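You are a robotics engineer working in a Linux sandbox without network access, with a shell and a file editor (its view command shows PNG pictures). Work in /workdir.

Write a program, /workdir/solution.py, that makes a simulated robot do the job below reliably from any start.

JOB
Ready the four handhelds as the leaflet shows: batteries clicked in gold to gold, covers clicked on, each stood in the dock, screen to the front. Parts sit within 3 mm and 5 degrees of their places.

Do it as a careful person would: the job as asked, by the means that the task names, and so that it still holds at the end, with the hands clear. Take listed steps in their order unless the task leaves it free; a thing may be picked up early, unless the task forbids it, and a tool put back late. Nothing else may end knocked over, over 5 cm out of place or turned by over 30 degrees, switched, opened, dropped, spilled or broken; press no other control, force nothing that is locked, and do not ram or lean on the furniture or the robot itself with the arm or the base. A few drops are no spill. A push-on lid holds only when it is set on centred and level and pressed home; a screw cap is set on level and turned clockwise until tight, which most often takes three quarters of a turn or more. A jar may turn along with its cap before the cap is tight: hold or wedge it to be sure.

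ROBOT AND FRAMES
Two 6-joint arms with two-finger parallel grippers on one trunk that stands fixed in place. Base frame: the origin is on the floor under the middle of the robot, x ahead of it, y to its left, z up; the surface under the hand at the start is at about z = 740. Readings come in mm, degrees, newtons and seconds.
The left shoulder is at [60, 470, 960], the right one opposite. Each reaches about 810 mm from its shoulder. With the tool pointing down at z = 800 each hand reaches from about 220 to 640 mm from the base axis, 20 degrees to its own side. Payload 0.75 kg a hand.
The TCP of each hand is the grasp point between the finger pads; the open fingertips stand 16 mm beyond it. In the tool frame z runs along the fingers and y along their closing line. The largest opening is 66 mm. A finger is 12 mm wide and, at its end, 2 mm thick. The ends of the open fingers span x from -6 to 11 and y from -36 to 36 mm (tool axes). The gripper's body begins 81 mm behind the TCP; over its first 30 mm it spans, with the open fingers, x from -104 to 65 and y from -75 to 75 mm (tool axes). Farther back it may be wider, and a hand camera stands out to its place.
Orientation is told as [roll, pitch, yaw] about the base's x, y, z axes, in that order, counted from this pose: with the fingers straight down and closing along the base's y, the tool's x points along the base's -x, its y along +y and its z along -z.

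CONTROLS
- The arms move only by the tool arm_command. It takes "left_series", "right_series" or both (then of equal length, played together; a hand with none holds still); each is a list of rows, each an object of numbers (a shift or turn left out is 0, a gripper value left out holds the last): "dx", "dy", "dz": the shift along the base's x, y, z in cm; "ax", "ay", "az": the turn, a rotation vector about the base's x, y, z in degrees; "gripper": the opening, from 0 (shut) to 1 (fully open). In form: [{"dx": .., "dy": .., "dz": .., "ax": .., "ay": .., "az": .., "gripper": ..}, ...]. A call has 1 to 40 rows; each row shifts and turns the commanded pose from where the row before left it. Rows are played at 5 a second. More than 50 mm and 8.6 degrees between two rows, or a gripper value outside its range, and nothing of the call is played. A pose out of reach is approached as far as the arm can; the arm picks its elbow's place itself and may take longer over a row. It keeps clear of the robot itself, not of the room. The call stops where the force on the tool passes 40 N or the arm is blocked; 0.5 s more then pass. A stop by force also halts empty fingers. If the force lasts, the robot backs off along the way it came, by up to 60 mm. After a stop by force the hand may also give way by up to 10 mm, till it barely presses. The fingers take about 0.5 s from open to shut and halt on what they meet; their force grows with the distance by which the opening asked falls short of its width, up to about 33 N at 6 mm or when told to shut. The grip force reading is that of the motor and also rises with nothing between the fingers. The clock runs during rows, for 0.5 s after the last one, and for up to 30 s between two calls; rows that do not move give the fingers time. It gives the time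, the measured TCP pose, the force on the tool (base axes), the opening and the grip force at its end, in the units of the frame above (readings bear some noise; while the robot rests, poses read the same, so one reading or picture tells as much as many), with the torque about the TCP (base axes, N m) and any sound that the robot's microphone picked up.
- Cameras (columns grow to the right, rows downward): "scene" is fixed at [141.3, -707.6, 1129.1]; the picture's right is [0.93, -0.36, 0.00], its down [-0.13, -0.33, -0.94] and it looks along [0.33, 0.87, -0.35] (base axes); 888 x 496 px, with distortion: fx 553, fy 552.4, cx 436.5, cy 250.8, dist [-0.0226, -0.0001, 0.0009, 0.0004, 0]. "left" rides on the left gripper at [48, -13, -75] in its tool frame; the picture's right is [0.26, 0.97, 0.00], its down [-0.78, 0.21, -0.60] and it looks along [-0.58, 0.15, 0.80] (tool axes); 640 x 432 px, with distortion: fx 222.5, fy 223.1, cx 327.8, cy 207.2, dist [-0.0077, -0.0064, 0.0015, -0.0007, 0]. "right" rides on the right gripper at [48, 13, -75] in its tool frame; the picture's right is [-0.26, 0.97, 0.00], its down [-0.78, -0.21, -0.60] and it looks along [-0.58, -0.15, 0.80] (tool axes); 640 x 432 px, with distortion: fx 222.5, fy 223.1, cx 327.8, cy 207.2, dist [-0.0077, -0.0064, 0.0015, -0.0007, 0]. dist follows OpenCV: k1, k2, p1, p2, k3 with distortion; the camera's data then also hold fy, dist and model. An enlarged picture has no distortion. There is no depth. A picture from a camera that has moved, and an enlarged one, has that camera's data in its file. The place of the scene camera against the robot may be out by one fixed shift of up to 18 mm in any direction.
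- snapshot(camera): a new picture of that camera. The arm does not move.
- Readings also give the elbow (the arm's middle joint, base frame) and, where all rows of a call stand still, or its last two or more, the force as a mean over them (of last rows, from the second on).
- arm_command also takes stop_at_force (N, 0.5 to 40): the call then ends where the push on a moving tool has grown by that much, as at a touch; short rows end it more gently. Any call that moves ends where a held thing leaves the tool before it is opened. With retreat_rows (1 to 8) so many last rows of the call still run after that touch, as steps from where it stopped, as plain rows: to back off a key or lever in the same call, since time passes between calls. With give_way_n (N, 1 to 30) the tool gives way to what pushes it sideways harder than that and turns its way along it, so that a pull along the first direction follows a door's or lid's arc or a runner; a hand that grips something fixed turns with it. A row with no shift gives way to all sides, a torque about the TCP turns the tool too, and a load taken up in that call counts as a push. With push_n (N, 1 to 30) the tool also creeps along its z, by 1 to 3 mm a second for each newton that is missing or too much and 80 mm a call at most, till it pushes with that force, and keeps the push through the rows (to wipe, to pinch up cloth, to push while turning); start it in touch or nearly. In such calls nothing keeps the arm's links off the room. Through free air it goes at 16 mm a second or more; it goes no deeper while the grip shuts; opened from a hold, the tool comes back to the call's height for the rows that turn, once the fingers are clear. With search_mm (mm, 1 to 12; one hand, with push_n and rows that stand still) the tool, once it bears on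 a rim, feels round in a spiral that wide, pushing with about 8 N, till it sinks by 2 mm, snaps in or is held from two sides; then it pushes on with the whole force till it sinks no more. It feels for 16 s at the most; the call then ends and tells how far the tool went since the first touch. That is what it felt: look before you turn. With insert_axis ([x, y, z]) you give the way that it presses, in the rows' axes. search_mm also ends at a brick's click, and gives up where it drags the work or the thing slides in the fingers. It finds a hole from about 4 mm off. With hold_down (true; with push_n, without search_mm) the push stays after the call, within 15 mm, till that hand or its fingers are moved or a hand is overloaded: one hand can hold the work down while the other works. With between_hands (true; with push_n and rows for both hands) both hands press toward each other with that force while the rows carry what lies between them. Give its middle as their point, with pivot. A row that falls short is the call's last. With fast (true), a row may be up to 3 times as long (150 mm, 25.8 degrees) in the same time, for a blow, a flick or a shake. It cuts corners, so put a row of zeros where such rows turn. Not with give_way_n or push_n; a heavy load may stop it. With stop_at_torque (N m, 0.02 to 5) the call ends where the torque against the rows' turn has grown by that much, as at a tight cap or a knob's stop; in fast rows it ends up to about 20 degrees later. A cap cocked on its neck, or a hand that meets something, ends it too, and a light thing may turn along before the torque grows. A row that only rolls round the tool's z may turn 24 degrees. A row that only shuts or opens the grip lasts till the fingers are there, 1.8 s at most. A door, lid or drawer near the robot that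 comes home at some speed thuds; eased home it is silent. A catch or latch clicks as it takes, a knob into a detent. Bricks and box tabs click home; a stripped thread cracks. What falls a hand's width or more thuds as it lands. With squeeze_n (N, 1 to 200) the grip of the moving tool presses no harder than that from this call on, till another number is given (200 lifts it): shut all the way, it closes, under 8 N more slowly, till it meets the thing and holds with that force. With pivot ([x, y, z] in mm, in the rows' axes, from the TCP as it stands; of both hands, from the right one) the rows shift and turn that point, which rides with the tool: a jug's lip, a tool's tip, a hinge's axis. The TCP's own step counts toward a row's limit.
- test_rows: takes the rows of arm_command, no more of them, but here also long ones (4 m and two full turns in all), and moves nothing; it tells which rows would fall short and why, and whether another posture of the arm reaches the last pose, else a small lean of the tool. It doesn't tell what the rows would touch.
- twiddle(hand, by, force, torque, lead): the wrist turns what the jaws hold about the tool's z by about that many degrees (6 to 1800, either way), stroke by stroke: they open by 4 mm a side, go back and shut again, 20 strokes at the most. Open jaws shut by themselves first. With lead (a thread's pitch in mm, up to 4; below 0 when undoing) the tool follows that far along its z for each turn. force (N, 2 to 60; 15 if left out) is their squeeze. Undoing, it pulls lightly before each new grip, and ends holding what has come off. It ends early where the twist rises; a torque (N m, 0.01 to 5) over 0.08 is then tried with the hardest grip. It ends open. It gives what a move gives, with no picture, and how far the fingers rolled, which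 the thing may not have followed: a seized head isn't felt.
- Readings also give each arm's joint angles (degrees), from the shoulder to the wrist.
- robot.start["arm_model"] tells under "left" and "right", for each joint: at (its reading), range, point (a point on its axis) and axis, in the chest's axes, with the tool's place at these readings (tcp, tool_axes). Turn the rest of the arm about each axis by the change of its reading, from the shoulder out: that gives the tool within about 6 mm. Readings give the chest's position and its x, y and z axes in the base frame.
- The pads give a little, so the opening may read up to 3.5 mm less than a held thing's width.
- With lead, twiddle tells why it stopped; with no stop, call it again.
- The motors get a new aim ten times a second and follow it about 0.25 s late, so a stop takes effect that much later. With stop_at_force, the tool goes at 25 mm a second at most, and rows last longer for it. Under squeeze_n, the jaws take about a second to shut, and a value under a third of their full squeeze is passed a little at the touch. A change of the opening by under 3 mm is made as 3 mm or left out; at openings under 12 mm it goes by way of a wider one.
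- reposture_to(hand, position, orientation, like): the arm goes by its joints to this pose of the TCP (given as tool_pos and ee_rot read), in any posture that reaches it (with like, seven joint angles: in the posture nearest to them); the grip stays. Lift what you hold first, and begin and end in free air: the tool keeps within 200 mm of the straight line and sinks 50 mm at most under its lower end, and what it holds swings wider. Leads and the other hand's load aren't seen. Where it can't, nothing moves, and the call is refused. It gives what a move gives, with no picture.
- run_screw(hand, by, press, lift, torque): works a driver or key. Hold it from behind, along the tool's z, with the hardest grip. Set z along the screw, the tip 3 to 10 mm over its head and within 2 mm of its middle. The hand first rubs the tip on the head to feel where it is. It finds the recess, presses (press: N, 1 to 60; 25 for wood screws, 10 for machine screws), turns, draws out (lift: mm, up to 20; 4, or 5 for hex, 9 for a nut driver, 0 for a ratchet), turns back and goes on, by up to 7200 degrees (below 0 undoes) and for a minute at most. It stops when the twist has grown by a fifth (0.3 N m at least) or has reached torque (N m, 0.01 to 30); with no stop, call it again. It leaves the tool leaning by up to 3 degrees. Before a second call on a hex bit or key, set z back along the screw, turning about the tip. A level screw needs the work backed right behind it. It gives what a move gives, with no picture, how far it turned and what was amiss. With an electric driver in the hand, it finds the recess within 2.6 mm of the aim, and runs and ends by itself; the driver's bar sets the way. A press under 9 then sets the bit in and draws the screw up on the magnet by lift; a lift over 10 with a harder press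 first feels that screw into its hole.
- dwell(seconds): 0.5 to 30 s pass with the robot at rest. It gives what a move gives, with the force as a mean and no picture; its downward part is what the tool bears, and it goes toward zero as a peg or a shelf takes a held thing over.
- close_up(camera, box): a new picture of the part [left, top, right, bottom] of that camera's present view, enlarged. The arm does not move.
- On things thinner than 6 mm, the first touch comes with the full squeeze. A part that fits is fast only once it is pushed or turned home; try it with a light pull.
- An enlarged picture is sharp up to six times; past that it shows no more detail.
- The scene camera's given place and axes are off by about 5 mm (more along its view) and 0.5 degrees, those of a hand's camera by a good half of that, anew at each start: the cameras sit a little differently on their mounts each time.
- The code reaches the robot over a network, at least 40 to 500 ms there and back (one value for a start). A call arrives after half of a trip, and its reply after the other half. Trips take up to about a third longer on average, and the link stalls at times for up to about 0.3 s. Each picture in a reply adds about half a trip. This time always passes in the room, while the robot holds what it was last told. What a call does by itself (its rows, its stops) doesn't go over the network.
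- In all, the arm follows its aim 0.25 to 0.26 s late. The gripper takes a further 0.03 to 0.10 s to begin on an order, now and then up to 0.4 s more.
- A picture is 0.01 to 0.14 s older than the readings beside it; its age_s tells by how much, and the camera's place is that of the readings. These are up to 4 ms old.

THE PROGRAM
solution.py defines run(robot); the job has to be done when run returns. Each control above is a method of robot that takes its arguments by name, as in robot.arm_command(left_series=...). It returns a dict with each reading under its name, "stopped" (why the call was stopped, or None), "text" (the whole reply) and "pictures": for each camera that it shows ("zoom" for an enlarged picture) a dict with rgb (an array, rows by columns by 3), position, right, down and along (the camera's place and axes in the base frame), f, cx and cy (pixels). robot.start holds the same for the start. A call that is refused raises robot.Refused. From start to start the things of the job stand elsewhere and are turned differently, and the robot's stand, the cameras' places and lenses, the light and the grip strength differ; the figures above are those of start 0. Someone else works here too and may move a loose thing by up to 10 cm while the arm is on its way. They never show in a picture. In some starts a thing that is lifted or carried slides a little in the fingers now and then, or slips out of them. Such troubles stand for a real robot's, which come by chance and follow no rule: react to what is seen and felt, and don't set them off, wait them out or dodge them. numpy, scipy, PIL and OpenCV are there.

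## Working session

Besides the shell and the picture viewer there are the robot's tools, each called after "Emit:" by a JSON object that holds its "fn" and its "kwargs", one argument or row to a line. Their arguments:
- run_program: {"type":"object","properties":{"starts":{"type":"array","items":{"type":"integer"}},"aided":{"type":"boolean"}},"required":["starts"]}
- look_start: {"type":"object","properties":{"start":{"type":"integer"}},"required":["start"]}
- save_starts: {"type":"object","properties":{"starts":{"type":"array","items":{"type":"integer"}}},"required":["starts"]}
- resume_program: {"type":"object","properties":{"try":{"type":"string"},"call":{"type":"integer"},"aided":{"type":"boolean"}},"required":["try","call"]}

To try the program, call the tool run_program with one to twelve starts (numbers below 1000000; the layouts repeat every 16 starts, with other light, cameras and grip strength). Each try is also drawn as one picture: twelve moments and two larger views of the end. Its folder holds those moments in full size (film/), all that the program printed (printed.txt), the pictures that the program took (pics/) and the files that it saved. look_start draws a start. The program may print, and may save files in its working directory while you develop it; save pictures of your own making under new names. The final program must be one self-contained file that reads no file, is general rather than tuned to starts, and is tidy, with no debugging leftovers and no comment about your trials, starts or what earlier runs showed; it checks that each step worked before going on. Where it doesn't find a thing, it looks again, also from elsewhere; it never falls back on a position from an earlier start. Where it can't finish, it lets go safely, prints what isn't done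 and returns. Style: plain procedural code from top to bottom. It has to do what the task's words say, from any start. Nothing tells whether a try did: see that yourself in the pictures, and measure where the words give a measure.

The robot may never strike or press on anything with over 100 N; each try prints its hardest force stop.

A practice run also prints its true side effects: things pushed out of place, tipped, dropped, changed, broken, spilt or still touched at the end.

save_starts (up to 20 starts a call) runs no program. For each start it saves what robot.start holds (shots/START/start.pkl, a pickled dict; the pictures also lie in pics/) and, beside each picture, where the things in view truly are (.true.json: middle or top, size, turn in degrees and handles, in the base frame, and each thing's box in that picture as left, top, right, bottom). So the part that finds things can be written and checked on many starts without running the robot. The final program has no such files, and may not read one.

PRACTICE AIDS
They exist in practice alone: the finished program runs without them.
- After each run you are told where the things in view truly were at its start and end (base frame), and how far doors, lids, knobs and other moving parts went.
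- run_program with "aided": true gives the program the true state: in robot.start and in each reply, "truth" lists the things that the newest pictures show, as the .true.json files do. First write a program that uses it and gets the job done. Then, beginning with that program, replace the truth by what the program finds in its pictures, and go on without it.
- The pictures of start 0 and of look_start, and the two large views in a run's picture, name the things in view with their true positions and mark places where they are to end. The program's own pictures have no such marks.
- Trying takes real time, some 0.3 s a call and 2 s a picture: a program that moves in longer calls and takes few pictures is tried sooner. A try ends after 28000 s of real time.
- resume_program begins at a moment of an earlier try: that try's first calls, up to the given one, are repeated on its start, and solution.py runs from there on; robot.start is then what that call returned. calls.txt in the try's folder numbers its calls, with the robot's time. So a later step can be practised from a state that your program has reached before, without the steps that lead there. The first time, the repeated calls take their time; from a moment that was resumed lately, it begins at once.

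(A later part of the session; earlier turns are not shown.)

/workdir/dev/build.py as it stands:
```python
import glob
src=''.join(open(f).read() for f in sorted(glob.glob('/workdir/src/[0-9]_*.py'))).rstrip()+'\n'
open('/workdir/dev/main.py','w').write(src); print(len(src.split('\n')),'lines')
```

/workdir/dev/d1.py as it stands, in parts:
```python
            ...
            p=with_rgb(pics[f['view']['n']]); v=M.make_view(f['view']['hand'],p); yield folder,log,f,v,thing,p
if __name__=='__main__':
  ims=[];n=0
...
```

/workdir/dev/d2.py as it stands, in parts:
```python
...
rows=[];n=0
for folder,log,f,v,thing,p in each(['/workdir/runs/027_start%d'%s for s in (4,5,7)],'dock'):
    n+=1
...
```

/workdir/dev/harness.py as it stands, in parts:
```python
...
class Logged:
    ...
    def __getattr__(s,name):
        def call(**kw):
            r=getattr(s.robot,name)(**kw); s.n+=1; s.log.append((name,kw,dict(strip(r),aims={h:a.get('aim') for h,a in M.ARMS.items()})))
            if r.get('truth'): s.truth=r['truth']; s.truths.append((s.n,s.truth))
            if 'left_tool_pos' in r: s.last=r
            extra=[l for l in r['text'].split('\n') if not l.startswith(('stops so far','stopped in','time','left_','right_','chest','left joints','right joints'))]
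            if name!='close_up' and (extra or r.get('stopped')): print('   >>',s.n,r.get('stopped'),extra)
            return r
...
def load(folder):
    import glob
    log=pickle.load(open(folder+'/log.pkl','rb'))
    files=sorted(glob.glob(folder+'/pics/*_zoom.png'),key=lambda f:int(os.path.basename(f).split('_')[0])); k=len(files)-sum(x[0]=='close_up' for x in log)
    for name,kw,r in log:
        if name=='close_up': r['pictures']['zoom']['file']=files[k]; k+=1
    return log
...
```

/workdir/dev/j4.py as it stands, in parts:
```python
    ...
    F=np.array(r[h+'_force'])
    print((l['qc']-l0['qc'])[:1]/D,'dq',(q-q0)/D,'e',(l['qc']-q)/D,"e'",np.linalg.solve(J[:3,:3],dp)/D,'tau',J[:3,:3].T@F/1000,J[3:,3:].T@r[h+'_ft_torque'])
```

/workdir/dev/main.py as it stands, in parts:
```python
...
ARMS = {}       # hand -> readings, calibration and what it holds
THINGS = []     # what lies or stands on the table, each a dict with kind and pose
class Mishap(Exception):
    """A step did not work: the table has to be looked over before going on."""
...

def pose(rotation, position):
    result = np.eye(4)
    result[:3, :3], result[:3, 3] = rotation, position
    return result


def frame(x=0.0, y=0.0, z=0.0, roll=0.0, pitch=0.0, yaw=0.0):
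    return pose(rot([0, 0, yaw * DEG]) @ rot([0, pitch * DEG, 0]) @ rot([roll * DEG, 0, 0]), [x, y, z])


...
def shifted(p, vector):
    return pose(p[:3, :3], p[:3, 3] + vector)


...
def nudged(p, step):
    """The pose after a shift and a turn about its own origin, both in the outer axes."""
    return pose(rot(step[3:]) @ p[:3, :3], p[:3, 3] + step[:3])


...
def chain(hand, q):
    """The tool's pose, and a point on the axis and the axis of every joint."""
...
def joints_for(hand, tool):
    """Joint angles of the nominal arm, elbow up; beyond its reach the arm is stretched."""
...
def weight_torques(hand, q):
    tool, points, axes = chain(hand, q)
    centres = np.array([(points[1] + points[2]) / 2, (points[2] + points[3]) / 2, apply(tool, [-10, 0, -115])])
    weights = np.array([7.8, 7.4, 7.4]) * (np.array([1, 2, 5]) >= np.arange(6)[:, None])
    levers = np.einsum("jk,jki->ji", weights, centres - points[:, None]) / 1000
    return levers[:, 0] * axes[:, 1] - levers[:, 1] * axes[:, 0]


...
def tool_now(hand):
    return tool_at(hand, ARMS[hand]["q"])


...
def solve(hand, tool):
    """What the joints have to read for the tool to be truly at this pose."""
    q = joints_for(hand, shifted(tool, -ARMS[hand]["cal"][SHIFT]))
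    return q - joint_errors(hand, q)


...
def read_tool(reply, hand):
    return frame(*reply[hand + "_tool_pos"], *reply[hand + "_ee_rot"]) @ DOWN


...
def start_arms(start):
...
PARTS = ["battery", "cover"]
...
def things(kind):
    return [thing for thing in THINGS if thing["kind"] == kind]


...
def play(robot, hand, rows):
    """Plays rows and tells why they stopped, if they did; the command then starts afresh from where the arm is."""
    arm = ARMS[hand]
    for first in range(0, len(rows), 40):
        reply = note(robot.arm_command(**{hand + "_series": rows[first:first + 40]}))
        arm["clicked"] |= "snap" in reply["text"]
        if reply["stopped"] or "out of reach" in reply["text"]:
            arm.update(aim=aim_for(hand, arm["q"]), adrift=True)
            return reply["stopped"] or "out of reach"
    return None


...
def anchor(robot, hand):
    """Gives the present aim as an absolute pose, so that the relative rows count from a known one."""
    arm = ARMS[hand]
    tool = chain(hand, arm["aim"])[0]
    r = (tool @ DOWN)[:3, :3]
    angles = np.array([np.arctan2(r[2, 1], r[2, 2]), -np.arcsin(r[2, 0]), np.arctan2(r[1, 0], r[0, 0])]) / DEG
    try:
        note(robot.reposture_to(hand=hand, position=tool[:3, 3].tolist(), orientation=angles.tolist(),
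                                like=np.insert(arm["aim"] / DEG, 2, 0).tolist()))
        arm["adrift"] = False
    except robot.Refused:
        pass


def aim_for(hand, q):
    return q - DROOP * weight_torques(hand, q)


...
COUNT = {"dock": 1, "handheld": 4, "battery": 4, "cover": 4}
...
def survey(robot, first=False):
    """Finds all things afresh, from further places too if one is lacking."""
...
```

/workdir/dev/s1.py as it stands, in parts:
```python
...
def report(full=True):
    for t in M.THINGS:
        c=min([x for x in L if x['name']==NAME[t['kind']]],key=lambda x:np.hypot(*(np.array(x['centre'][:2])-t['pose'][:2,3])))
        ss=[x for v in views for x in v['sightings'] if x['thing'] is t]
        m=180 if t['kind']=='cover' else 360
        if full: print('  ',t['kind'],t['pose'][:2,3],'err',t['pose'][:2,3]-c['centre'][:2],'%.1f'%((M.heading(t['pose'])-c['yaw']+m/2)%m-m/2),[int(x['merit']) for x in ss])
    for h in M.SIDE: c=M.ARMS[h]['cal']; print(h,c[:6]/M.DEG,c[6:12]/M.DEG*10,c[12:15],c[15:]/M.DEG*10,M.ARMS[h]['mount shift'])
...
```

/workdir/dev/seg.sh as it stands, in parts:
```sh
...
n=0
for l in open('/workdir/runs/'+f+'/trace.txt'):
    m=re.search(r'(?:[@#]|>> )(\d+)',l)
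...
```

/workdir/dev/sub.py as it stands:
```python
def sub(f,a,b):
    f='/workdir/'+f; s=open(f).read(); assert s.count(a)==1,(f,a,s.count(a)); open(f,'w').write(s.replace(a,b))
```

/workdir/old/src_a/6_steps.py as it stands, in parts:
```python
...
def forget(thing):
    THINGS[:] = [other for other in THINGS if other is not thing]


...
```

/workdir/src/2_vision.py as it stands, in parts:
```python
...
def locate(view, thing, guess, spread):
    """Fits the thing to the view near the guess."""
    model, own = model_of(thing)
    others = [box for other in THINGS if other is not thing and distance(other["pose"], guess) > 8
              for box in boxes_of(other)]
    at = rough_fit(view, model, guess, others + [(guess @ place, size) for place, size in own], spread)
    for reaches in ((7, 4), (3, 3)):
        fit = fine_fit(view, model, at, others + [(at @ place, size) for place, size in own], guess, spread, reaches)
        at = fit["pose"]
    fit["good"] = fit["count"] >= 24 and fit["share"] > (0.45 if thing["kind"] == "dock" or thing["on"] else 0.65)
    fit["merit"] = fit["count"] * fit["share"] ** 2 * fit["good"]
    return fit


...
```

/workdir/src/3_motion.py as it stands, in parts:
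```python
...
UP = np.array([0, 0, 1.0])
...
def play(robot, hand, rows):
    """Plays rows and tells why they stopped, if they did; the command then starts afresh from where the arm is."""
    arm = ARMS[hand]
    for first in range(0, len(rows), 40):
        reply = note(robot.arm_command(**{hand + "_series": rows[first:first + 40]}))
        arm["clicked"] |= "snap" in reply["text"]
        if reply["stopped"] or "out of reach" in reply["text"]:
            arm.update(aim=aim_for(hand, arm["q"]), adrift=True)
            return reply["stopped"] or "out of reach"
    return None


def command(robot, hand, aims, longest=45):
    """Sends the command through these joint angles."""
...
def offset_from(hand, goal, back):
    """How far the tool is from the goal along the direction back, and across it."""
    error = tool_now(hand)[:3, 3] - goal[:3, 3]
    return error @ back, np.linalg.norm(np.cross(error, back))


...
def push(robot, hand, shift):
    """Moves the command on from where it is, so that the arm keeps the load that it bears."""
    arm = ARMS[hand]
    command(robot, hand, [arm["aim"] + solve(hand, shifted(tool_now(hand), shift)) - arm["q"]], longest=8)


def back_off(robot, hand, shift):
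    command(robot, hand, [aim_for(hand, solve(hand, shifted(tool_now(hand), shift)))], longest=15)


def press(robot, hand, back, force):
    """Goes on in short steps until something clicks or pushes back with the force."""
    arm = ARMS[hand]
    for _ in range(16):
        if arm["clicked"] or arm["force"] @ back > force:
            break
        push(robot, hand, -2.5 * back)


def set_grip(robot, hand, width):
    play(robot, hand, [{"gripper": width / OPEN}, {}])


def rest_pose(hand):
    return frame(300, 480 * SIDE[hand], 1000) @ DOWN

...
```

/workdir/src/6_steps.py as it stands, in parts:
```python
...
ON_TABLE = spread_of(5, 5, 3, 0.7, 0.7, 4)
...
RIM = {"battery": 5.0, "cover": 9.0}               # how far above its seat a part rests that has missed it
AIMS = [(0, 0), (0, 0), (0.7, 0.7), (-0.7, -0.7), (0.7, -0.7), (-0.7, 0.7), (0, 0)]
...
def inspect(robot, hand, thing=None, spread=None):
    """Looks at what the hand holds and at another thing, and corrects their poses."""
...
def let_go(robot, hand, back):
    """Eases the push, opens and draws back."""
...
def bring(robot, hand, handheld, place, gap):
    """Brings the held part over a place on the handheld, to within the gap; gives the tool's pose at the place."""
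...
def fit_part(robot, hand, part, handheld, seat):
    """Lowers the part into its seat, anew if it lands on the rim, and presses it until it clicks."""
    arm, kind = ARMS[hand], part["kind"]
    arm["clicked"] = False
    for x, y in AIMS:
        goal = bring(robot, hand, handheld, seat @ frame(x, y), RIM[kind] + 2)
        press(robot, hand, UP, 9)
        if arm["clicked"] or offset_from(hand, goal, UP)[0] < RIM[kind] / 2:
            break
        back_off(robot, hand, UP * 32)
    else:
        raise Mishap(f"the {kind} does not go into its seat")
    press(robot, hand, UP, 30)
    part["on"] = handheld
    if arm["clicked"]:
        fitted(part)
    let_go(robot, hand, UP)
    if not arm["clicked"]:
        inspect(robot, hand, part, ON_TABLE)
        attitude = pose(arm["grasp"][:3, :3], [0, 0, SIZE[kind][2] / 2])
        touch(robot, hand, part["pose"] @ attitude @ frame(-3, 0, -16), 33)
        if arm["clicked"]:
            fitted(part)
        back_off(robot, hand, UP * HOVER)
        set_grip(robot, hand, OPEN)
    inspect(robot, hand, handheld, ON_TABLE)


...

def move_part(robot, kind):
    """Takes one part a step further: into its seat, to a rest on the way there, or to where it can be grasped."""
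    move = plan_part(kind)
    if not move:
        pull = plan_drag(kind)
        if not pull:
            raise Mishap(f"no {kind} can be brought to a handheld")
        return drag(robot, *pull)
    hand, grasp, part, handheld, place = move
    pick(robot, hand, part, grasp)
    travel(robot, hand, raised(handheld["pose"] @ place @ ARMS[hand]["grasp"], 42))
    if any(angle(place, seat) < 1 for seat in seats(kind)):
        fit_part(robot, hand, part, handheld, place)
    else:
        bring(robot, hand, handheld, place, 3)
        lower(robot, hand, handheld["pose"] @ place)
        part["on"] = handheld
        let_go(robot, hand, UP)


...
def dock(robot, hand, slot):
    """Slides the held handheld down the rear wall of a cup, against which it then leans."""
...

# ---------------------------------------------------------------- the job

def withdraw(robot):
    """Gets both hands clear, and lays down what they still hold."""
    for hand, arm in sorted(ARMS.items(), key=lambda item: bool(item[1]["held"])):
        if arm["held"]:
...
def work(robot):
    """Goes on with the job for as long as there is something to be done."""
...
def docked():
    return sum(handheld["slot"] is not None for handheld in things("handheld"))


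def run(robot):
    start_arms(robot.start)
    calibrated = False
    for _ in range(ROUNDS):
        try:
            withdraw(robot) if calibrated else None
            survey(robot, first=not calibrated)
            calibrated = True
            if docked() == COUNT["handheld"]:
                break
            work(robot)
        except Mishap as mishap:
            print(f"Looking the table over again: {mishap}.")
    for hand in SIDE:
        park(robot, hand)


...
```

View /workdir/dev/v.png

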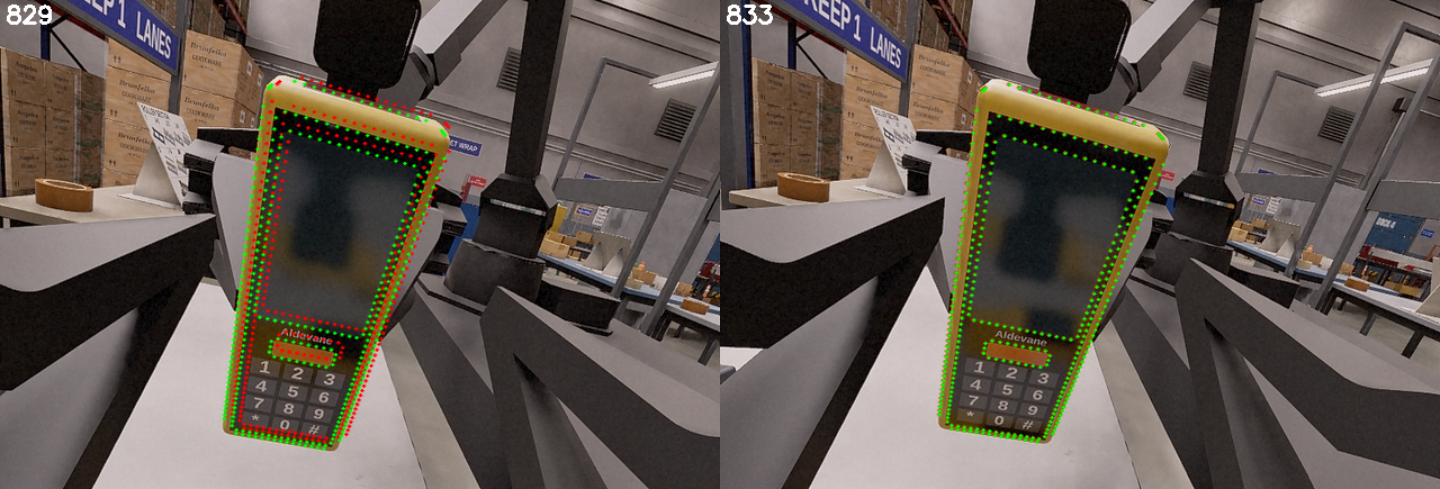

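```bash
cd /workdir/dev; cat > a1.py <<'E'
from harness import *
np.set_printoptions(precision=2)
def aims(log):
    """commanded joint angles after each call, rebuilt from the rows"""
    cmd={h:M.read_tool(log[0][2],h) for h in M.SIDE}; out=[]
    for name,kw,r in log:
        if name=='reposture_to': cmd[kw['hand']]=M.frame(*kw['position'],*kw['orientation'])@M.DOWN
        if name=='arm_command':
            for h in M.SIDE:
                for row in kw.get(h+'_series',[]): cmd[h]=M.nudged(cmd[h],np.array([row.get(k,0) for k in M.ROW_KEYS])*np.repeat([10,M.DEG],3))
                if r['stopped'] and h+'_series' in kw: cmd[h]=M.read_tool(r,h)
        out.append({h:M.joints_for(h,cmd[h]) for h in cmd})
    return out
if __name__=='__main__':
    log=load('/workdir/runs/'+sys.argv[1]); A=aims(log); h=sys.argv[2]; pq=pa=0
    for n in range(int(sys.argv[3]),int(sys.argv[4])):
        name,kw,r=log[n]
        if name=='close_up': print(n,'look'); continue
        q=M.joints_for(h,M.read_tool(r,h)); a=A[n][h]
        print(n,r[h+'_tool_pos'],'daim',np.degrees(a-pa),'dq',np.degrees(q-pq),'lag',np.degrees(a-M.aim_for(h,q))); pq=q; pa=a
E
python3 a1.py 027_start2 left 827 837;  python3 a1.py 027_start2 left 767 777
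```

```text
827 [299.5, 476.2, 996.7] daim [ -2.08 -22.04 122.61  -0.53  77.8   -0.7 ] dq [ -1.07 -21.9  124.24  -0.51  76.76   0.05] lag [-1.01  0.29 -1.2  -0.01  1.04 -0.75]
828 [321.7, 83.2, 934.3] daim [ 37.85  57.18   1.23 128.49  14.97  17.63] dq [ 37.23  57.85  -0.19 128.29  15.22  16.4 ] lag [-0.4   0.27 -0.02  0.18  0.79  0.48]
829 look
830 [320.2, 69.9, 935.7] daim [ 1.96  0.73 -2.06  1.69 -0.42  0.87] dq [ 2.04  1.   -1.92  2.   -0.02  0.71] lag [-0.47  0.03 -0.15 -0.12  0.39  0.64]
831 [320.7, 60.4, 938.9] daim [ 1.09  0.18 -1.31  0.75 -0.75  0.6 ] dq [ 1.21  0.16 -1.46  1.16 -0.76  0.61] lag [-0.59  0.06  0.   -0.53  0.39  0.63]
832 [323.3, 57.2, 938.1] daim [ 0.23  0.04 -0.68  0.31 -0.64  0.38] dq [ 0.14  0.23 -0.8   0.14 -0.73  0.44] lag [-0.49 -0.13  0.13 -0.35  0.49  0.57]
833 look
834 [319.3, 41.8, 941.4] daim [ 2.07 -0.31 -1.52  1.62 -1.82  0.87] dq [ 2.2   0.04 -1.69  1.63 -1.63  0.67] lag [-0.62 -0.46  0.31 -0.37  0.3   0.77]
835 [323.4, 33.7, 943.2] daim [ 1.52 -0.13 -1.5   1.23 -1.52  0.81] dq [ 0.82 -0.02 -1.24  1.49 -1.71  0.74] lag [ 0.08 -0.57  0.06 -0.63  0.5   0.84]
836 [326.4, 31.9, 943.8] daim [ 0.53 -0.09 -0.99  0.39 -0.61  0.42] dq [ 0.03  0.02 -0.49  0.37 -0.58  0.43] lag [ 0.57 -0.67 -0.43 -0.6   0.46  0.83]
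767 [296.9, 115.2, 802.4] daim [  56.84   25.02  104.38   -3.14   46.3  -127.22] dq [  57.19   27.5   103.48   -2.7    46.55 -127.42] lag [-0.34 -1.33  1.23 -0.44 -0.25  0.2 ]
768 [297.2, 114.7, 802.0] daim [-0.19  0.2   0.15 -0.05 -0.28  0.01] dq [-0.01 -0.04  0.19  0.03 -0.51 -0.03] lag [-0.52 -1.09  1.2  -0.52 -0.03  0.24]
769 [298.0, 116.1, 801.1] daim [-0.18  0.26  0.02 -0.08  0.06  0.04] dq [ 0.01  0.04  0.18 -0.6  -0.15  0.53] lag [-0.71 -0.86  1.04  0.01  0.19 -0.25]
770 [297.0, 118.4, 801.3] daim [-0.19  0.32 -0.1   0.37  0.07 -0.35] dq [-0.18 -0.08  0.07  0.41  0.62 -0.16] lag [-0.72 -0.46  0.87 -0.03 -0.36 -0.45]
771 [298.7, 116.6, 801.0] daim [ 0.41  0.36 -0.16  0.07 -0.37 -0.24] dq [-0.1   0.04  0.03  0.07 -0.8  -0.25] lag [-0.21 -0.14  0.68 -0.03  0.07 -0.44]
772 [297.2, 115.7, 799.6] daim [ 0.26  0.36 -0.16  0.01  0.17 -0.05] dq [ 0.2   0.19 -0.    0.1  -0.13 -0.06] lag [-0.15  0.03  0.51 -0.12  0.37 -0.42]
773 look
774 [294.6, 117.1, 791.7] daim [-0.27  0.87 -0.35  0.12 -0.2  -0.25] dq [ 0.1   1.11 -0.09  0.27  0.01 -0.64] lag [-0.52 -0.21  0.24 -0.26  0.17 -0.02]
775 [295.9, 115.8, 790.3] daim [-0.16  0.19  0.18 -0.37 -0.89  0.61] dq [-0.02  0.4  -0.38 -0.11 -0.07  0.06] lag [-0.67 -0.41  0.81 -0.53 -0.65  0.53]
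776 [299.8, 113.2, 789.9] daim [-0.13  0.02  0.49 -0.3  -0.99  0.57] dq [-0.04  0.03  0.12 -0.71 -1.49  1.15] lag [-0.75 -0.41  1.18 -0.11 -0.15 -0.05]
```

```bash
cd /workdir/dev; cat > a2.py <<'E'
from a1 import *
def steps(folder):
    log=load(folder); A=aims(log); out=[]; last={}
    for n,(name,kw,r) in enumerate(log):
        if 'left_tool_pos' not in r: continue
        for h in M.SIDE:
            q=M.joints_for(h,M.read_tool(r,h)); F=np.array(r[h+'_force'])
            if name=='arm_command' and h+'_series' in kw and h in last and 'dx' in kw[h+'_series'][0] and not r['stopped']:
                pq,pa,pF,pdq=last[h]
                out.append(dict(h=h,n=n,rows=len(kw[h+'_series']),q=q,dq=np.degrees(q-pq),da=np.degrees(A[n][h]-pa),lag0=np.degrees(pa-M.aim_for(h,pq)),lag=np.degrees(A[n][h]-M.aim_for(h,q)),F=F,pF=pF,pdq=pdq,T=np.array(r[h+'_ft_torque'])))
                last[h]=(q,A[n][h],F,out[-1]['dq'])
            else: last[h]=(q,A[n][h],F,last[h][3] if h in last else np.zeros(6))
    return out
def plot(series,xr,yr,title,w=470,h=330):
    im=np.full((h,w,3),255,np.uint8); X=lambda x:int((x-xr[0])/(xr[1]-xr[0])*w); Y=lambda y:int((yr[1]-y)/(yr[1]-yr[0])*h)
    for g in np.arange(-10,10,.5):
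        c=(0,0,0) if g==0 else (200,200,200) if g%1==0 else (235,235,235); cv2.line(im,(X(g),0),(X(g),h),c); cv2.line(im,(0,Y(g)),(w,Y(g)),c)
    for (x,y),c in zip(series,[(255,0,0),(0,0,255),(0,160,0),(0,160,220),(200,0,200),(0,0,0)]):
        for a,b in zip(x,y): cv2.circle(im,(X(a),Y(b)),1,c,-1)
    cv2.putText(im,title,(5,18),0,.6,(0,0,0),1); cv2.rectangle(im,(0,0),(w-1,h-1),(0,0,0)); return im
if __name__=='__main__':
    S={s:[x for x in steps('/workdir/runs/027_start%d'%s) if x['rows']==1 and abs(x['F'][2])<5 and abs(x['pF'][2])<6] for s in (2,4,5)}
    pickle.dump(S,open('steps.pkl','wb')); ims=[]
    for j in range(6):
        ims.append(plot([([x['lag0'][j]+x['da'][j] for x in S[s] if x['h']==h],[x['dq'][j] for x in S[s] if x['h']==h]) for s in S for h in M.SIDE],(-2.5,2.5),(-2.5,2.5),'j%d dq vs e0'%(j+1),470,470))
    cv2.imwrite('v.png',np.vstack([np.hstack(ims[:3]),np.hstack(ims[3:])]))
E
python3 a2.py
```

```text
(no output)
```

View /workdir/dev/v.png

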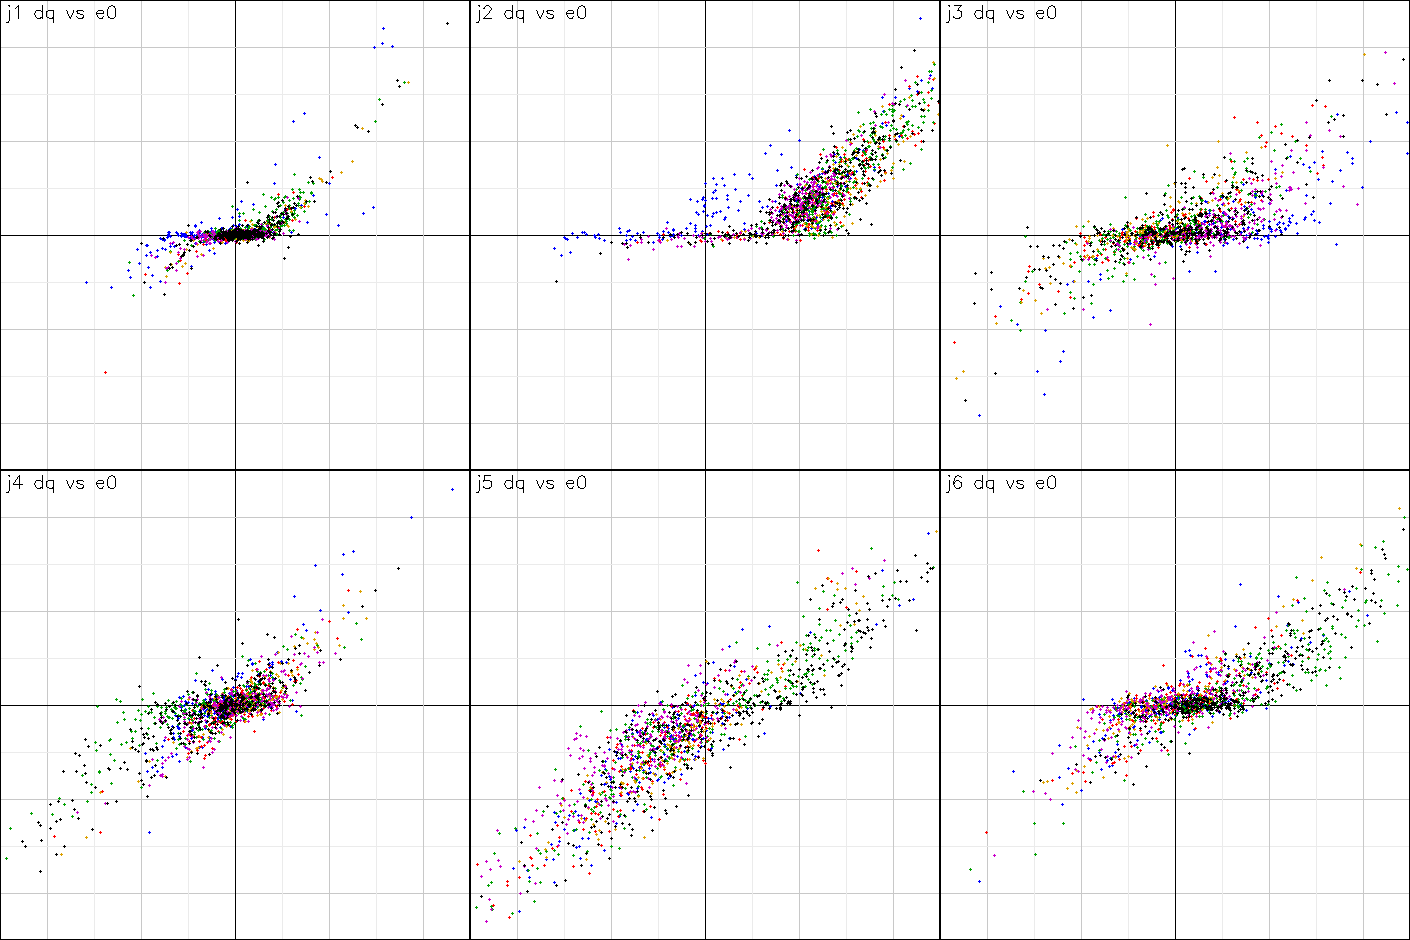

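```bash
cd /workdir/dev; cat > a3.py <<'E'
from a2 import *
f='/workdir/runs/'+sys.argv[1]; h=sys.argv[2]
log=load(f); S=steps(f)
print([(n,kw['hand'][0]) for n,(name,kw,r) in enumerate(log) if name=='reposture_to'],[n for n,(name,kw,r) in enumerate(log) if r.get('stopped')])
X=[x for x in S if x['h']==h and x['rows']==1 and abs(x['F'][2])<5 and x['dq'][1]>.3]
for k in range(0,len(X),10): print(X[k]['n'],np.median([x['lag'] for x in X[k:k+10]],0),np.median([x['F'] for x in X[k:k+10]],0))
E
python3 a3.py 027_start2 left;  python3 a3.py 027_start2 right
```

```text
[(2, 'r'), (5, 'l'), (95, 'l'), (313, 'r'), (365, 'r')] [91, 310, 361, 362]
39 [ 0.01  0.86  0.08 -0.16  0.13  0.  ] [-0.55  0.    2.6 ]
60 [ 0.05  0.63 -0.21  0.   -0.09 -0.1 ] [-2.8  2.3  2.1]
86 [-0.09  0.64 -0.04 -0.05 -0.19 -0.06] [-2.7  0.8  1.8]
152 [-0.08  0.73  0.22  0.05 -0.01  0.02] [ 0.55 -0.3   2.15]
184 [-0.12  0.6  -0.13  0.06  0.29 -0.23] [-0.55  1.1   1.75]
203 [ 0.02  0.82  0.03 -0.23 -0.    0.13] [0.7  0.45 2.65]
229 [-0.08  0.89  0.05 -0.32 -0.08 -0.02] [-1.2   1.45  1.75]
631 [-0.57 -0.36  0.8  -0.08  0.18 -0.32] [0.25 0.2  2.6 ]
701 [-0.34 -0.04  0.97 -0.09 -0.15 -0.13] [-1.75  3.6   2.1 ]
740 [-0.53 -0.29  0.57 -0.21 -0.11 -0.01] [-2.2   4.3   1.95]
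795 [-0.48 -0.08 -0.09 -0.12  0.38  0.64] [-3.1  2.9  3.5]
[(2, 'r'), (5, 'l'), (95, 'l'), (313, 'r'), (365, 'r')] [91, 310, 361, 362]
250 [ 0.01  0.67 -0.1  -0.14  0.26  0.52] [-0.65 -1.4   1.9 ]
297 [-0.11  0.8  -0.08  0.08 -0.16 -0.14] [-0.85 -1.4   2.2 ]
403 [ 0.04  1.03 -0.46 -0.04  0.11  0.15] [-1.55 -2.    1.8 ]
423 [ 0.07  0.62 -0.21  0.15 -0.15 -0.23] [-3.95 -1.3   1.95]
456 [ 0.01  0.7  -0.17 -0.06  0.02  0.02] [-1.05 -0.3   2.25]
509 [ 0.02  1.   -0.21 -0.05 -0.03  0.12] [-0.75 -1.4   2.  ]
545 [ 0.06  1.09 -0.53 -0.03  0.07  0.14] [-3.35 -2.85  2.2 ]
564 [-0.03  0.8  -0.27  0.07 -0.05 -0.14] [-2.55 -1.65  2.55]
607 [0.06 0.8  0.1  0.02 0.08 0.02] [-0.4  -1.25  2.2 ]
681 [-0.03  0.82 -0.22  0.03 -0.13  0.03] [-2.3  -3.95  1.65]
819 [-0.07  1.01 -0.16  0.35  0.02 -0.4 ] [0.65 0.25 2.75]
854 [-0.21  0.98 -0.33  0.11 -0.05 -0.21] [-3.6 -3.8  2.3]
```

```bash
cd /workdir/dev; cat > a4.py <<'E'
from a2 import *
np.set_printoptions(precision=3)
for s in (4,5,7):
  S=steps('/workdir/runs/027_start%d'%s)
  for h in M.SIDE:
    X=[x for x in S if x['h']==h and x['n']<450]
    tau=[];G=[]
    for x in X:
        tool,pts,ax=M.chain(h,x['q']); tau.append(np.cross(ax,(tool[:3,3]-pts)/1000)@x['F']+ax@x['T']); G.append(M.weight_torques(h,x['q']))
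    tau=np.array(tau); G=np.array(G); lag=np.array([x['lag'] for x in X]); out=[]
    for j in range(6):
        A=np.c_[tau[:,j],G[:,j],np.ones(len(X))]; c=np.linalg.lstsq(A,lag[:,j],rcond=None)[0]; out.append('%.2f/%.2f(%.2f of %.2f; tau %.1f)'%(c[0],c[1],(A@c-lag[:,j]).std(),lag[:,j].std(),tau[:,j].std()))
    print(s,h,*out)
E
python3 a4.py
```

```text
4 left -0.31/0.00(0.22 of 0.23; tau 0.3) -0.26/0.14(0.35 of 0.50; tau 1.2) -0.23/-0.02(0.27 of 0.38; tau 1.1) -0.14/-1.66(0.18 of 0.20; tau 0.1) -0.10/-1.26(0.28 of 0.30; tau 0.7) -3.41/-6.44(0.26 of 0.36; tau 0.1)
4 right -0.13/0.00(0.18 of 0.19; tau 0.3) -0.22/0.19(0.42 of 0.64; tau 1.6) -0.23/-0.19(0.27 of 0.43; tau 1.4) -0.20/-0.74(0.21 of 0.22; tau 0.2) -0.04/-0.42(0.29 of 0.29; tau 0.9) -2.81/2.66(0.26 of 0.34; tau 0.1)
5 left -0.23/0.00(0.20 of 0.21; tau 0.3) -0.25/0.11(0.37 of 0.89; tau 3.1) -0.21/-0.06(0.29 of 0.43; tau 1.5) -0.49/-0.70(0.21 of 0.23; tau 0.2) -0.09/-0.86(0.31 of 0.32; tau 0.9) -3.16/8.06(0.30 of 0.36; tau 0.1)
5 right -0.24/0.00(0.15 of 0.17; tau 0.3) -0.25/0.04(0.48 of 0.66; tau 1.8) -0.21/0.22(0.29 of 0.43; tau 1.5) -0.44/0.55(0.21 of 0.21; tau 0.1) -0.10/0.13(0.34 of 0.35; tau 1.0) -2.95/20.58(0.21 of 0.30; tau 0.1)
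7 left -0.26/0.00(0.18 of 0.20; tau 0.3) -0.22/0.15(0.37 of 0.53; tau 1.3) -0.23/-0.07(0.29 of 0.45; tau 1.5) -0.55/-1.28(0.21 of 0.25; tau 0.1) -0.04/-1.41(0.31 of 0.33; tau 0.9) -2.66/0.87(0.24 of 0.29; tau 0.1)
7 right -0.12/0.00(0.16 of 0.16; tau 0.3) -0.25/0.17(0.38 of 0.70; tau 2.2) -0.21/-0.14(0.23 of 0.37; tau 1.3) -0.09/-1.48(0.16 of 0.18; tau 0.1) -0.22/0.62(0.37 of 0.42; tau 0.9) -2.89/-0.77(0.24 of 0.31; tau 0.1)
```

```bash
cd /workdir/dev; cat > a5.py <<'E'
from a2 import *
np.set_printoptions(precision=2)
for x in steps('/workdir/runs/'+sys.argv[1]):
    if int(sys.argv[2])<=x['n']<=int(sys.argv[3]):
        h=x['h']; tool,pts,ax=M.chain(h,x['q']); J=np.cross(ax,(tool[:3,3]-pts)/1000)
        print(x['n'],tool[:3,3].round(1),'F',x['F'],'T',x['T'],'lag',x['lag'],'JF',(J@x['F'])[:5])
E
python3 a5.py 027_start2 271 310
```

```text
271 [314.2 -84.1 790. ] F [-3.6 -6.1  1.7] T [-0.03  0.09  0.03] lag [ 0.35  0.57 -0.58 -0.22  0.07  0.83] JF [-0.16  0.42  2.31 -0.07  1.39]
272 [316.  -81.8 788. ] F [-1.6 -3.7  0.4] T [-0.03  0.07  0.07] lag [ 0.37  0.58 -0.61 -0.18  0.38  0.89] JF [-0.33  0.5   1.43 -0.12  0.78]
273 [316.4 -81.2 786.1] F [-1.8 -5.2  1.4] T [-0.07  0.07  0.03] lag [ 0.31  0.62 -0.55 -0.    0.41  0.73] JF [-0.63  0.27  1.71 -0.21  1.04]
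274 [316.4 -81.  785.1] F [-3.  -4.3  3.5] T [-0.1   0.03 -0.01] lag [ 0.29  0.77 -0.49  0.    0.18  0.72] JF [ 0.06 -0.71  1.17  0.01  1.  ]
275 [317.1 -80.2 784.5] F [-4.5 -7.1  5.7] T [-0.11 -0.05 -0.04] lag [ 0.31  0.91 -0.31 -0.01 -0.01  0.75] JF [-0.07 -1.19  1.85 -0.03  1.61]
276 [317.4 -79.9 783.1] F [-3.8 -6.7  7.1] T [-0.21 -0.08 -0.03] lag [ 0.3   1.02 -0.25  0.08 -0.11  0.68] JF [-0.24 -1.96  1.23 -0.08  1.44]
277 [318.  -79.  782.4] F [-4.2 -7.  10.9] T [-0.29  0.1  -0.01] lag [ 0.27  1.18 -0.14  0.16 -0.18  0.62] JF [-0.16 -3.66  0.48 -0.05  1.48]
278 [318.4 -78.3 782.2] F [-4.7 -8.1 14. ] T [-0.35  0.11 -0.01] lag [ 0.27  1.41 -0.03  0.15 -0.39  0.63] JF [-0.25 -4.91  0.17 -0.07  1.67]
279 [318.7 -77.7 781.7] F [-5.6 -8.6 14.8] T [-0.39  0.14  0.01] lag [ 0.26  1.62  0.04  0.14 -0.54  0.64] JF [-0.03 -5.13  0.32 -0.    1.84]
280 [319.4 -77.1 781.3] F [-4.  -7.8 17.3] T [-0.49  0.08  0.  ] lag [ 0.27  1.84  0.1   0.21 -0.62  0.6 ] JF [-0.45 -6.59 -0.91 -0.13  1.48]
281 [319.7 -76.7 781.1] F [-5.5 -9.  20.5] T [-0.52  0.13 -0.03] lag [ 0.27  2.11  0.12  0.2  -0.79  0.63] JF [-0.17 -7.78 -1.   -0.04  1.78]
282 [320.3 -75.7 780.5] F [-6.2 -9.7 22.8] T [-0.53  0.1   0.01] lag [ 0.27  2.3   0.19  0.18 -0.78  0.66] JF [-0.08 -8.71 -1.21 -0.01  1.92]
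283 [320.7 -75.2 780.1] F [-5.4 -9.8 24. ] T [-0.59  0.14  0.02] lag [ 0.28  2.53  0.25  0.16 -0.94  0.69] JF [-0.42 -9.35 -1.66 -0.11  1.81]
284 [321.5 -74.  779.4] F [-5.8 -9.1 25.1] T [-0.53  0.09  0.  ] lag [ 0.29  2.67  0.4   0.14 -0.95  0.73] JF [-0.08 -9.96 -2.09 -0.    1.7 ]
285 [322.3 -72.8 779. ] F [ -5.4 -10.5  25.5] T [-0.41  0.03  0.08] lag [ 0.24  2.85  0.54  0.32 -0.99  0.57] JF [ -0.61 -10.01  -1.85  -0.17   1.85]
286 [322.9 -71.9 778.4] F [ -6.6 -10.4  28.1] T [-0.58  0.1   0.04] lag [ 0.27  3.02  0.65  0.21 -1.08  0.59] JF [ -0.11 -11.17  -2.29  -0.01   1.9 ]
287 [323.3 -71.6 778.1] F [ -8.2 -11.2  31.7] T [-0.63  0.06 -0.05] lag [ 0.26  3.31  0.59  0.29 -1.11  0.55] JF [  0.32 -12.62  -2.61   0.12   2.11]
288 [323.7 -70.8 778.5] F [0.9 2.2 1.5] T [-0.21  0.23 -0.21] lag [-0.01 -0.01  0.12  0.01  0.03 -0.11] JF [ 0.22 -1.14 -1.28  0.07 -0.49]
290 [320.9 -72.5 814. ] F [-1.  -0.6 -3.9] T [ 0.03 -0.08 -0.02] lag [ 0.01 -1.   -0.36 -0.03  0.38 -0.  ] JF [0.24 2.01 1.42 0.07 0.28]
293 [328.4 -74.1 810.8] F [ 4.3  6.2 -1.2] T [-0.01  0.06 -0.02] lag [-0.09 -0.46  0.23 -0.08  0.48  0.5 ] JF [-0.04 -0.55 -2.49 -0.02 -1.46]
294 [327.4 -77.  806.3] F [2.7 2.5 1.3] T [-0.07  0.09  0.02] lag [ 0.2   0.02  0.2  -0.29  0.48  0.63] JF [-0.39 -1.17 -1.7  -0.13 -0.74]
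295 [327.6 -77.6 803.4] F [0.8 1.2 2.3] T [-0.07  0.08  0.02] lag [ 0.24  0.47  0.2  -0.26  0.57  0.75] JF [ 0.01 -1.32 -1.16 -0.01 -0.35]
296 [327.6 -80.1 799.1] F [ 1.3 -0.5  2.6] T [-0.05 -0.01  0.05] lag [ 0.22  0.75 -0.09  0.23  0.74  0.52] JF [-0.64 -1.28 -0.8  -0.2  -0.12]
297 [326.1 -80.6 795.1] F [ 0.2 -0.5  2.5] T [-0.04 -0.01  0.02] lag [ 0.21  0.81 -0.25  0.25  0.66  0.36] JF [-0.21 -1.13 -0.53 -0.07  0.  ]
298 [325.1 -81.8 791.3] F [-3.4 -5.   2. ] T [ 0.07 -0.1   0.02] lag [ 0.18  0.65 -0.28  0.31  0.14  0.21] JF [-0.01  0.08  1.83  0.01  1.16]
299 [324.6 -82.3 789.2] F [-4.3 -5.9  2.9] T [-0.09 -0.01  0.01] lag [ 0.19  0.7  -0.26  0.22 -0.15  0.28] JF [ 0.11 -0.12  2.09  0.04  1.39]
300 [325.2 -81.4 789.2] F [-4.3 -7.2  5.8] T [-0.19  0.01  0.02] lag [ 0.2   0.97 -0.2   0.19 -0.22  0.33] JF [-0.24 -1.3   1.77 -0.06  1.54]
301 [326.5 -79.4 789.2] F [-4.9 -7.9  9.9] T [-0.11  0.    0.01] lag [ 0.17  1.09  0.16  0.26 -0.35  0.29] JF [-0.19 -3.09  1.06 -0.05  1.62]
302 [327.5 -77.9 789.2] F [-4.9 -7.  12.9] T [-0.09 -0.01 -0.01] lag [ 0.18  1.25  0.43  0.22 -0.51  0.34] JF [ 0.05 -4.66 -0.02  0.01  1.39]
303 [327.7 -77.1 789.3] F [-2.8 -4.4 14.6] T [-0.17  0.05 -0.01] lag [ 0.12  1.61  0.33  0.3  -0.43  0.26] JF [-0.08 -6.05 -1.76 -0.04  0.67]
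304 [329.  -75.3 789.2] F [-3.6 -5.8 16.8] T [-0.17  0.    0.01] lag [ 0.15  1.82  0.44  0.24 -0.2   0.37] JF [-0.14 -6.86 -1.74 -0.06  0.9 ]
305 [329.1 -75.1 789.1] F [-3.4 -6.4 19.9] T [-0.19  0.01  0.  ] lag [ 0.15  2.08  0.53  0.23 -0.56  0.39] JF [-0.38 -8.28 -2.4  -0.13  0.9 ]
306 [329.7 -74.  789.1] F [-5.6 -9.4 23. ] T [-0.16 -0.05 -0.04] lag [ 0.11  2.35  0.57  0.33 -0.53  0.21] JF [-0.32 -9.15 -1.8  -0.11  1.52]
307 [330.  -73.3 789.2] F [-6.3 -9.8 25.5] T [-0.23 -0.03 -0.02] lag [ 0.09  2.61  0.68  0.31 -0.77  0.23] JF [ -0.15 -10.25  -2.19  -0.07   1.58]
308 [330.8 -71.7 789.2] F [-4.5 -7.8 27.1] T [-0.34  0.17  0.07] lag [ 0.11  2.87  0.74  0.16 -0.61  0.4 ] JF [ -0.32 -11.52  -3.69  -0.12   0.96]
309 [330.8 -71.6 789.2] F [ -7.2 -11.3  29.8] T [-0.35  0.18  0.06] lag [ 0.07  3.18  0.72  0.25 -0.85  0.31] JF [ -0.19 -12.07  -2.7   -0.09   1.74]
```

```bash
cd /workdir/dev; python3 - <<'E'
from sub import sub
sub('src/3_motion.py','''STICK =''','''GIVE = np.radians([0.25, 0.25, 0.25, 0.5, 0.5, 0.5])   # per N m: how far a joint yields to a push
STICK =''')
sub('src/3_motion.py','''the command then starts afresh from where the arm is."""''','''the commands then start afresh from where the arms are."""''')
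sub('src/3_motion.py','''            arm.update(aim=aim_for(hand, arm["q"]), adrift=True)
''','''            for either in ARMS:
                ARMS[either].update(aim=aim_for(either, ARMS[either]["q"]), adrift=True)
''')
sub('src/3_motion.py','''    """Goes on in short steps until something clicks or pushes back with the force."""
    arm = ARMS[hand]
    for _ in range(16):
        if arm["clicked"] or arm["force"] @ back > force:
            break
        push(robot, hand, -2.5 * back)
''','''    """Goes on in short steps until something clicks or pushes back with the force.

    Once in touch, each joint is loaded by its share of a straight push, so that the work is not shoved aside.
    """
    arm = ARMS[hand]
    for _ in range(18):
        felt = arm["force"] @ back
        if arm["clicked"] or felt > force:
            break
        tool, points, axes = chain(hand, arm["q"])
        onward = solve(hand, shifted(tool_now(hand), -2.5 * back)) - arm["q"]
        harder = GIVE * (np.cross(axes, tool[:3, 3] - points) / 1000 @ (-2.8 * back))
        command(robot, hand, [arm["aim"] + onward + (harder - onward) * np.clip((felt - 3) / 4, 0, 1)])
''')
sub('src/2_vision.py','''    fit["good"] = fit["count"] >= 24 and fit["share"] > (0.45 if thing["kind"] == "dock" or thing["on"] else 0.65)
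''','''    needed = 0.9 if fit["count"] < 24 else 0.5 if thing["kind"] == "dock" or thing["on"] else 0.65
    fit["good"] = fit["count"] >= 14 and fit["share"] > needed
''')
s=open('/workdir/src/6_steps.py').read()
a=s.index('    for x, y in AIMS:'); b=s.index('def move_part')
s=s[:a]+'''    for x, y in AIMS:
        goal = bring(robot, hand, handheld, seat @ frame(x, y), RIM[kind] + 2)
        press(robot, hand, UP, 9)
        if offset_from(hand, goal, UP)[0] < RIM[kind] / 2:
            press(robot, hand, UP, 32)
        back_off(robot, hand, np.zeros(3))
        if arm["clicked"]:
            break
        back_off(robot, hand, UP * 32)
    else:
        raise Mishap(f"the {kind} does not go into its seat")
    forget(part)
    handheld["parts"].append(kind)
    let_go(robot, hand, UP)
    inspect(robot, hand, handheld, ON_TABLE)


'''+s[b:]
a=s.index('def run(robot)')
s=s[:a]+'''def report():
    """Prints what is not done."""
    for kind in PARTS:
        fitted = sum(kind in handheld["parts"] for handheld in things("handheld"))
        if fitted < COUNT[kind]:
            print(f"Not done: {COUNT[kind] - fitted} of the handhelds have no {kind} clicked in.")
    if docked() < COUNT["handheld"]:
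        print(f"Not done: {COUNT['handheld'] - docked()} of the handhelds do not stand in the dock.")


def run(robot):
    start_arms(robot.start)
    for attempt in range(ROUNDS):
        try:
            if THINGS:
                withdraw(robot)
            survey(robot, first=not THINGS)
            if docked() == COUNT["handheld"]:
                break
            work(robot)
        except Mishap as mishap:
            print(f"Looking the table over again: {mishap}.")
    try:
        withdraw(robot)
    except Mishap as mishap:
        print(f"The hands are not clear: {mishap}.")
    report()
'''
s=s.replace('''# ---------------------------------------------------------------- the job
''','''# ---------------------------------------------------------------- the job

ROUNDS = 8      # how often the table is looked over at the most

''')
open('/workdir/src/6_steps.py','w').write(s)
E
python3 build.py
```

```text
1490 lines
```

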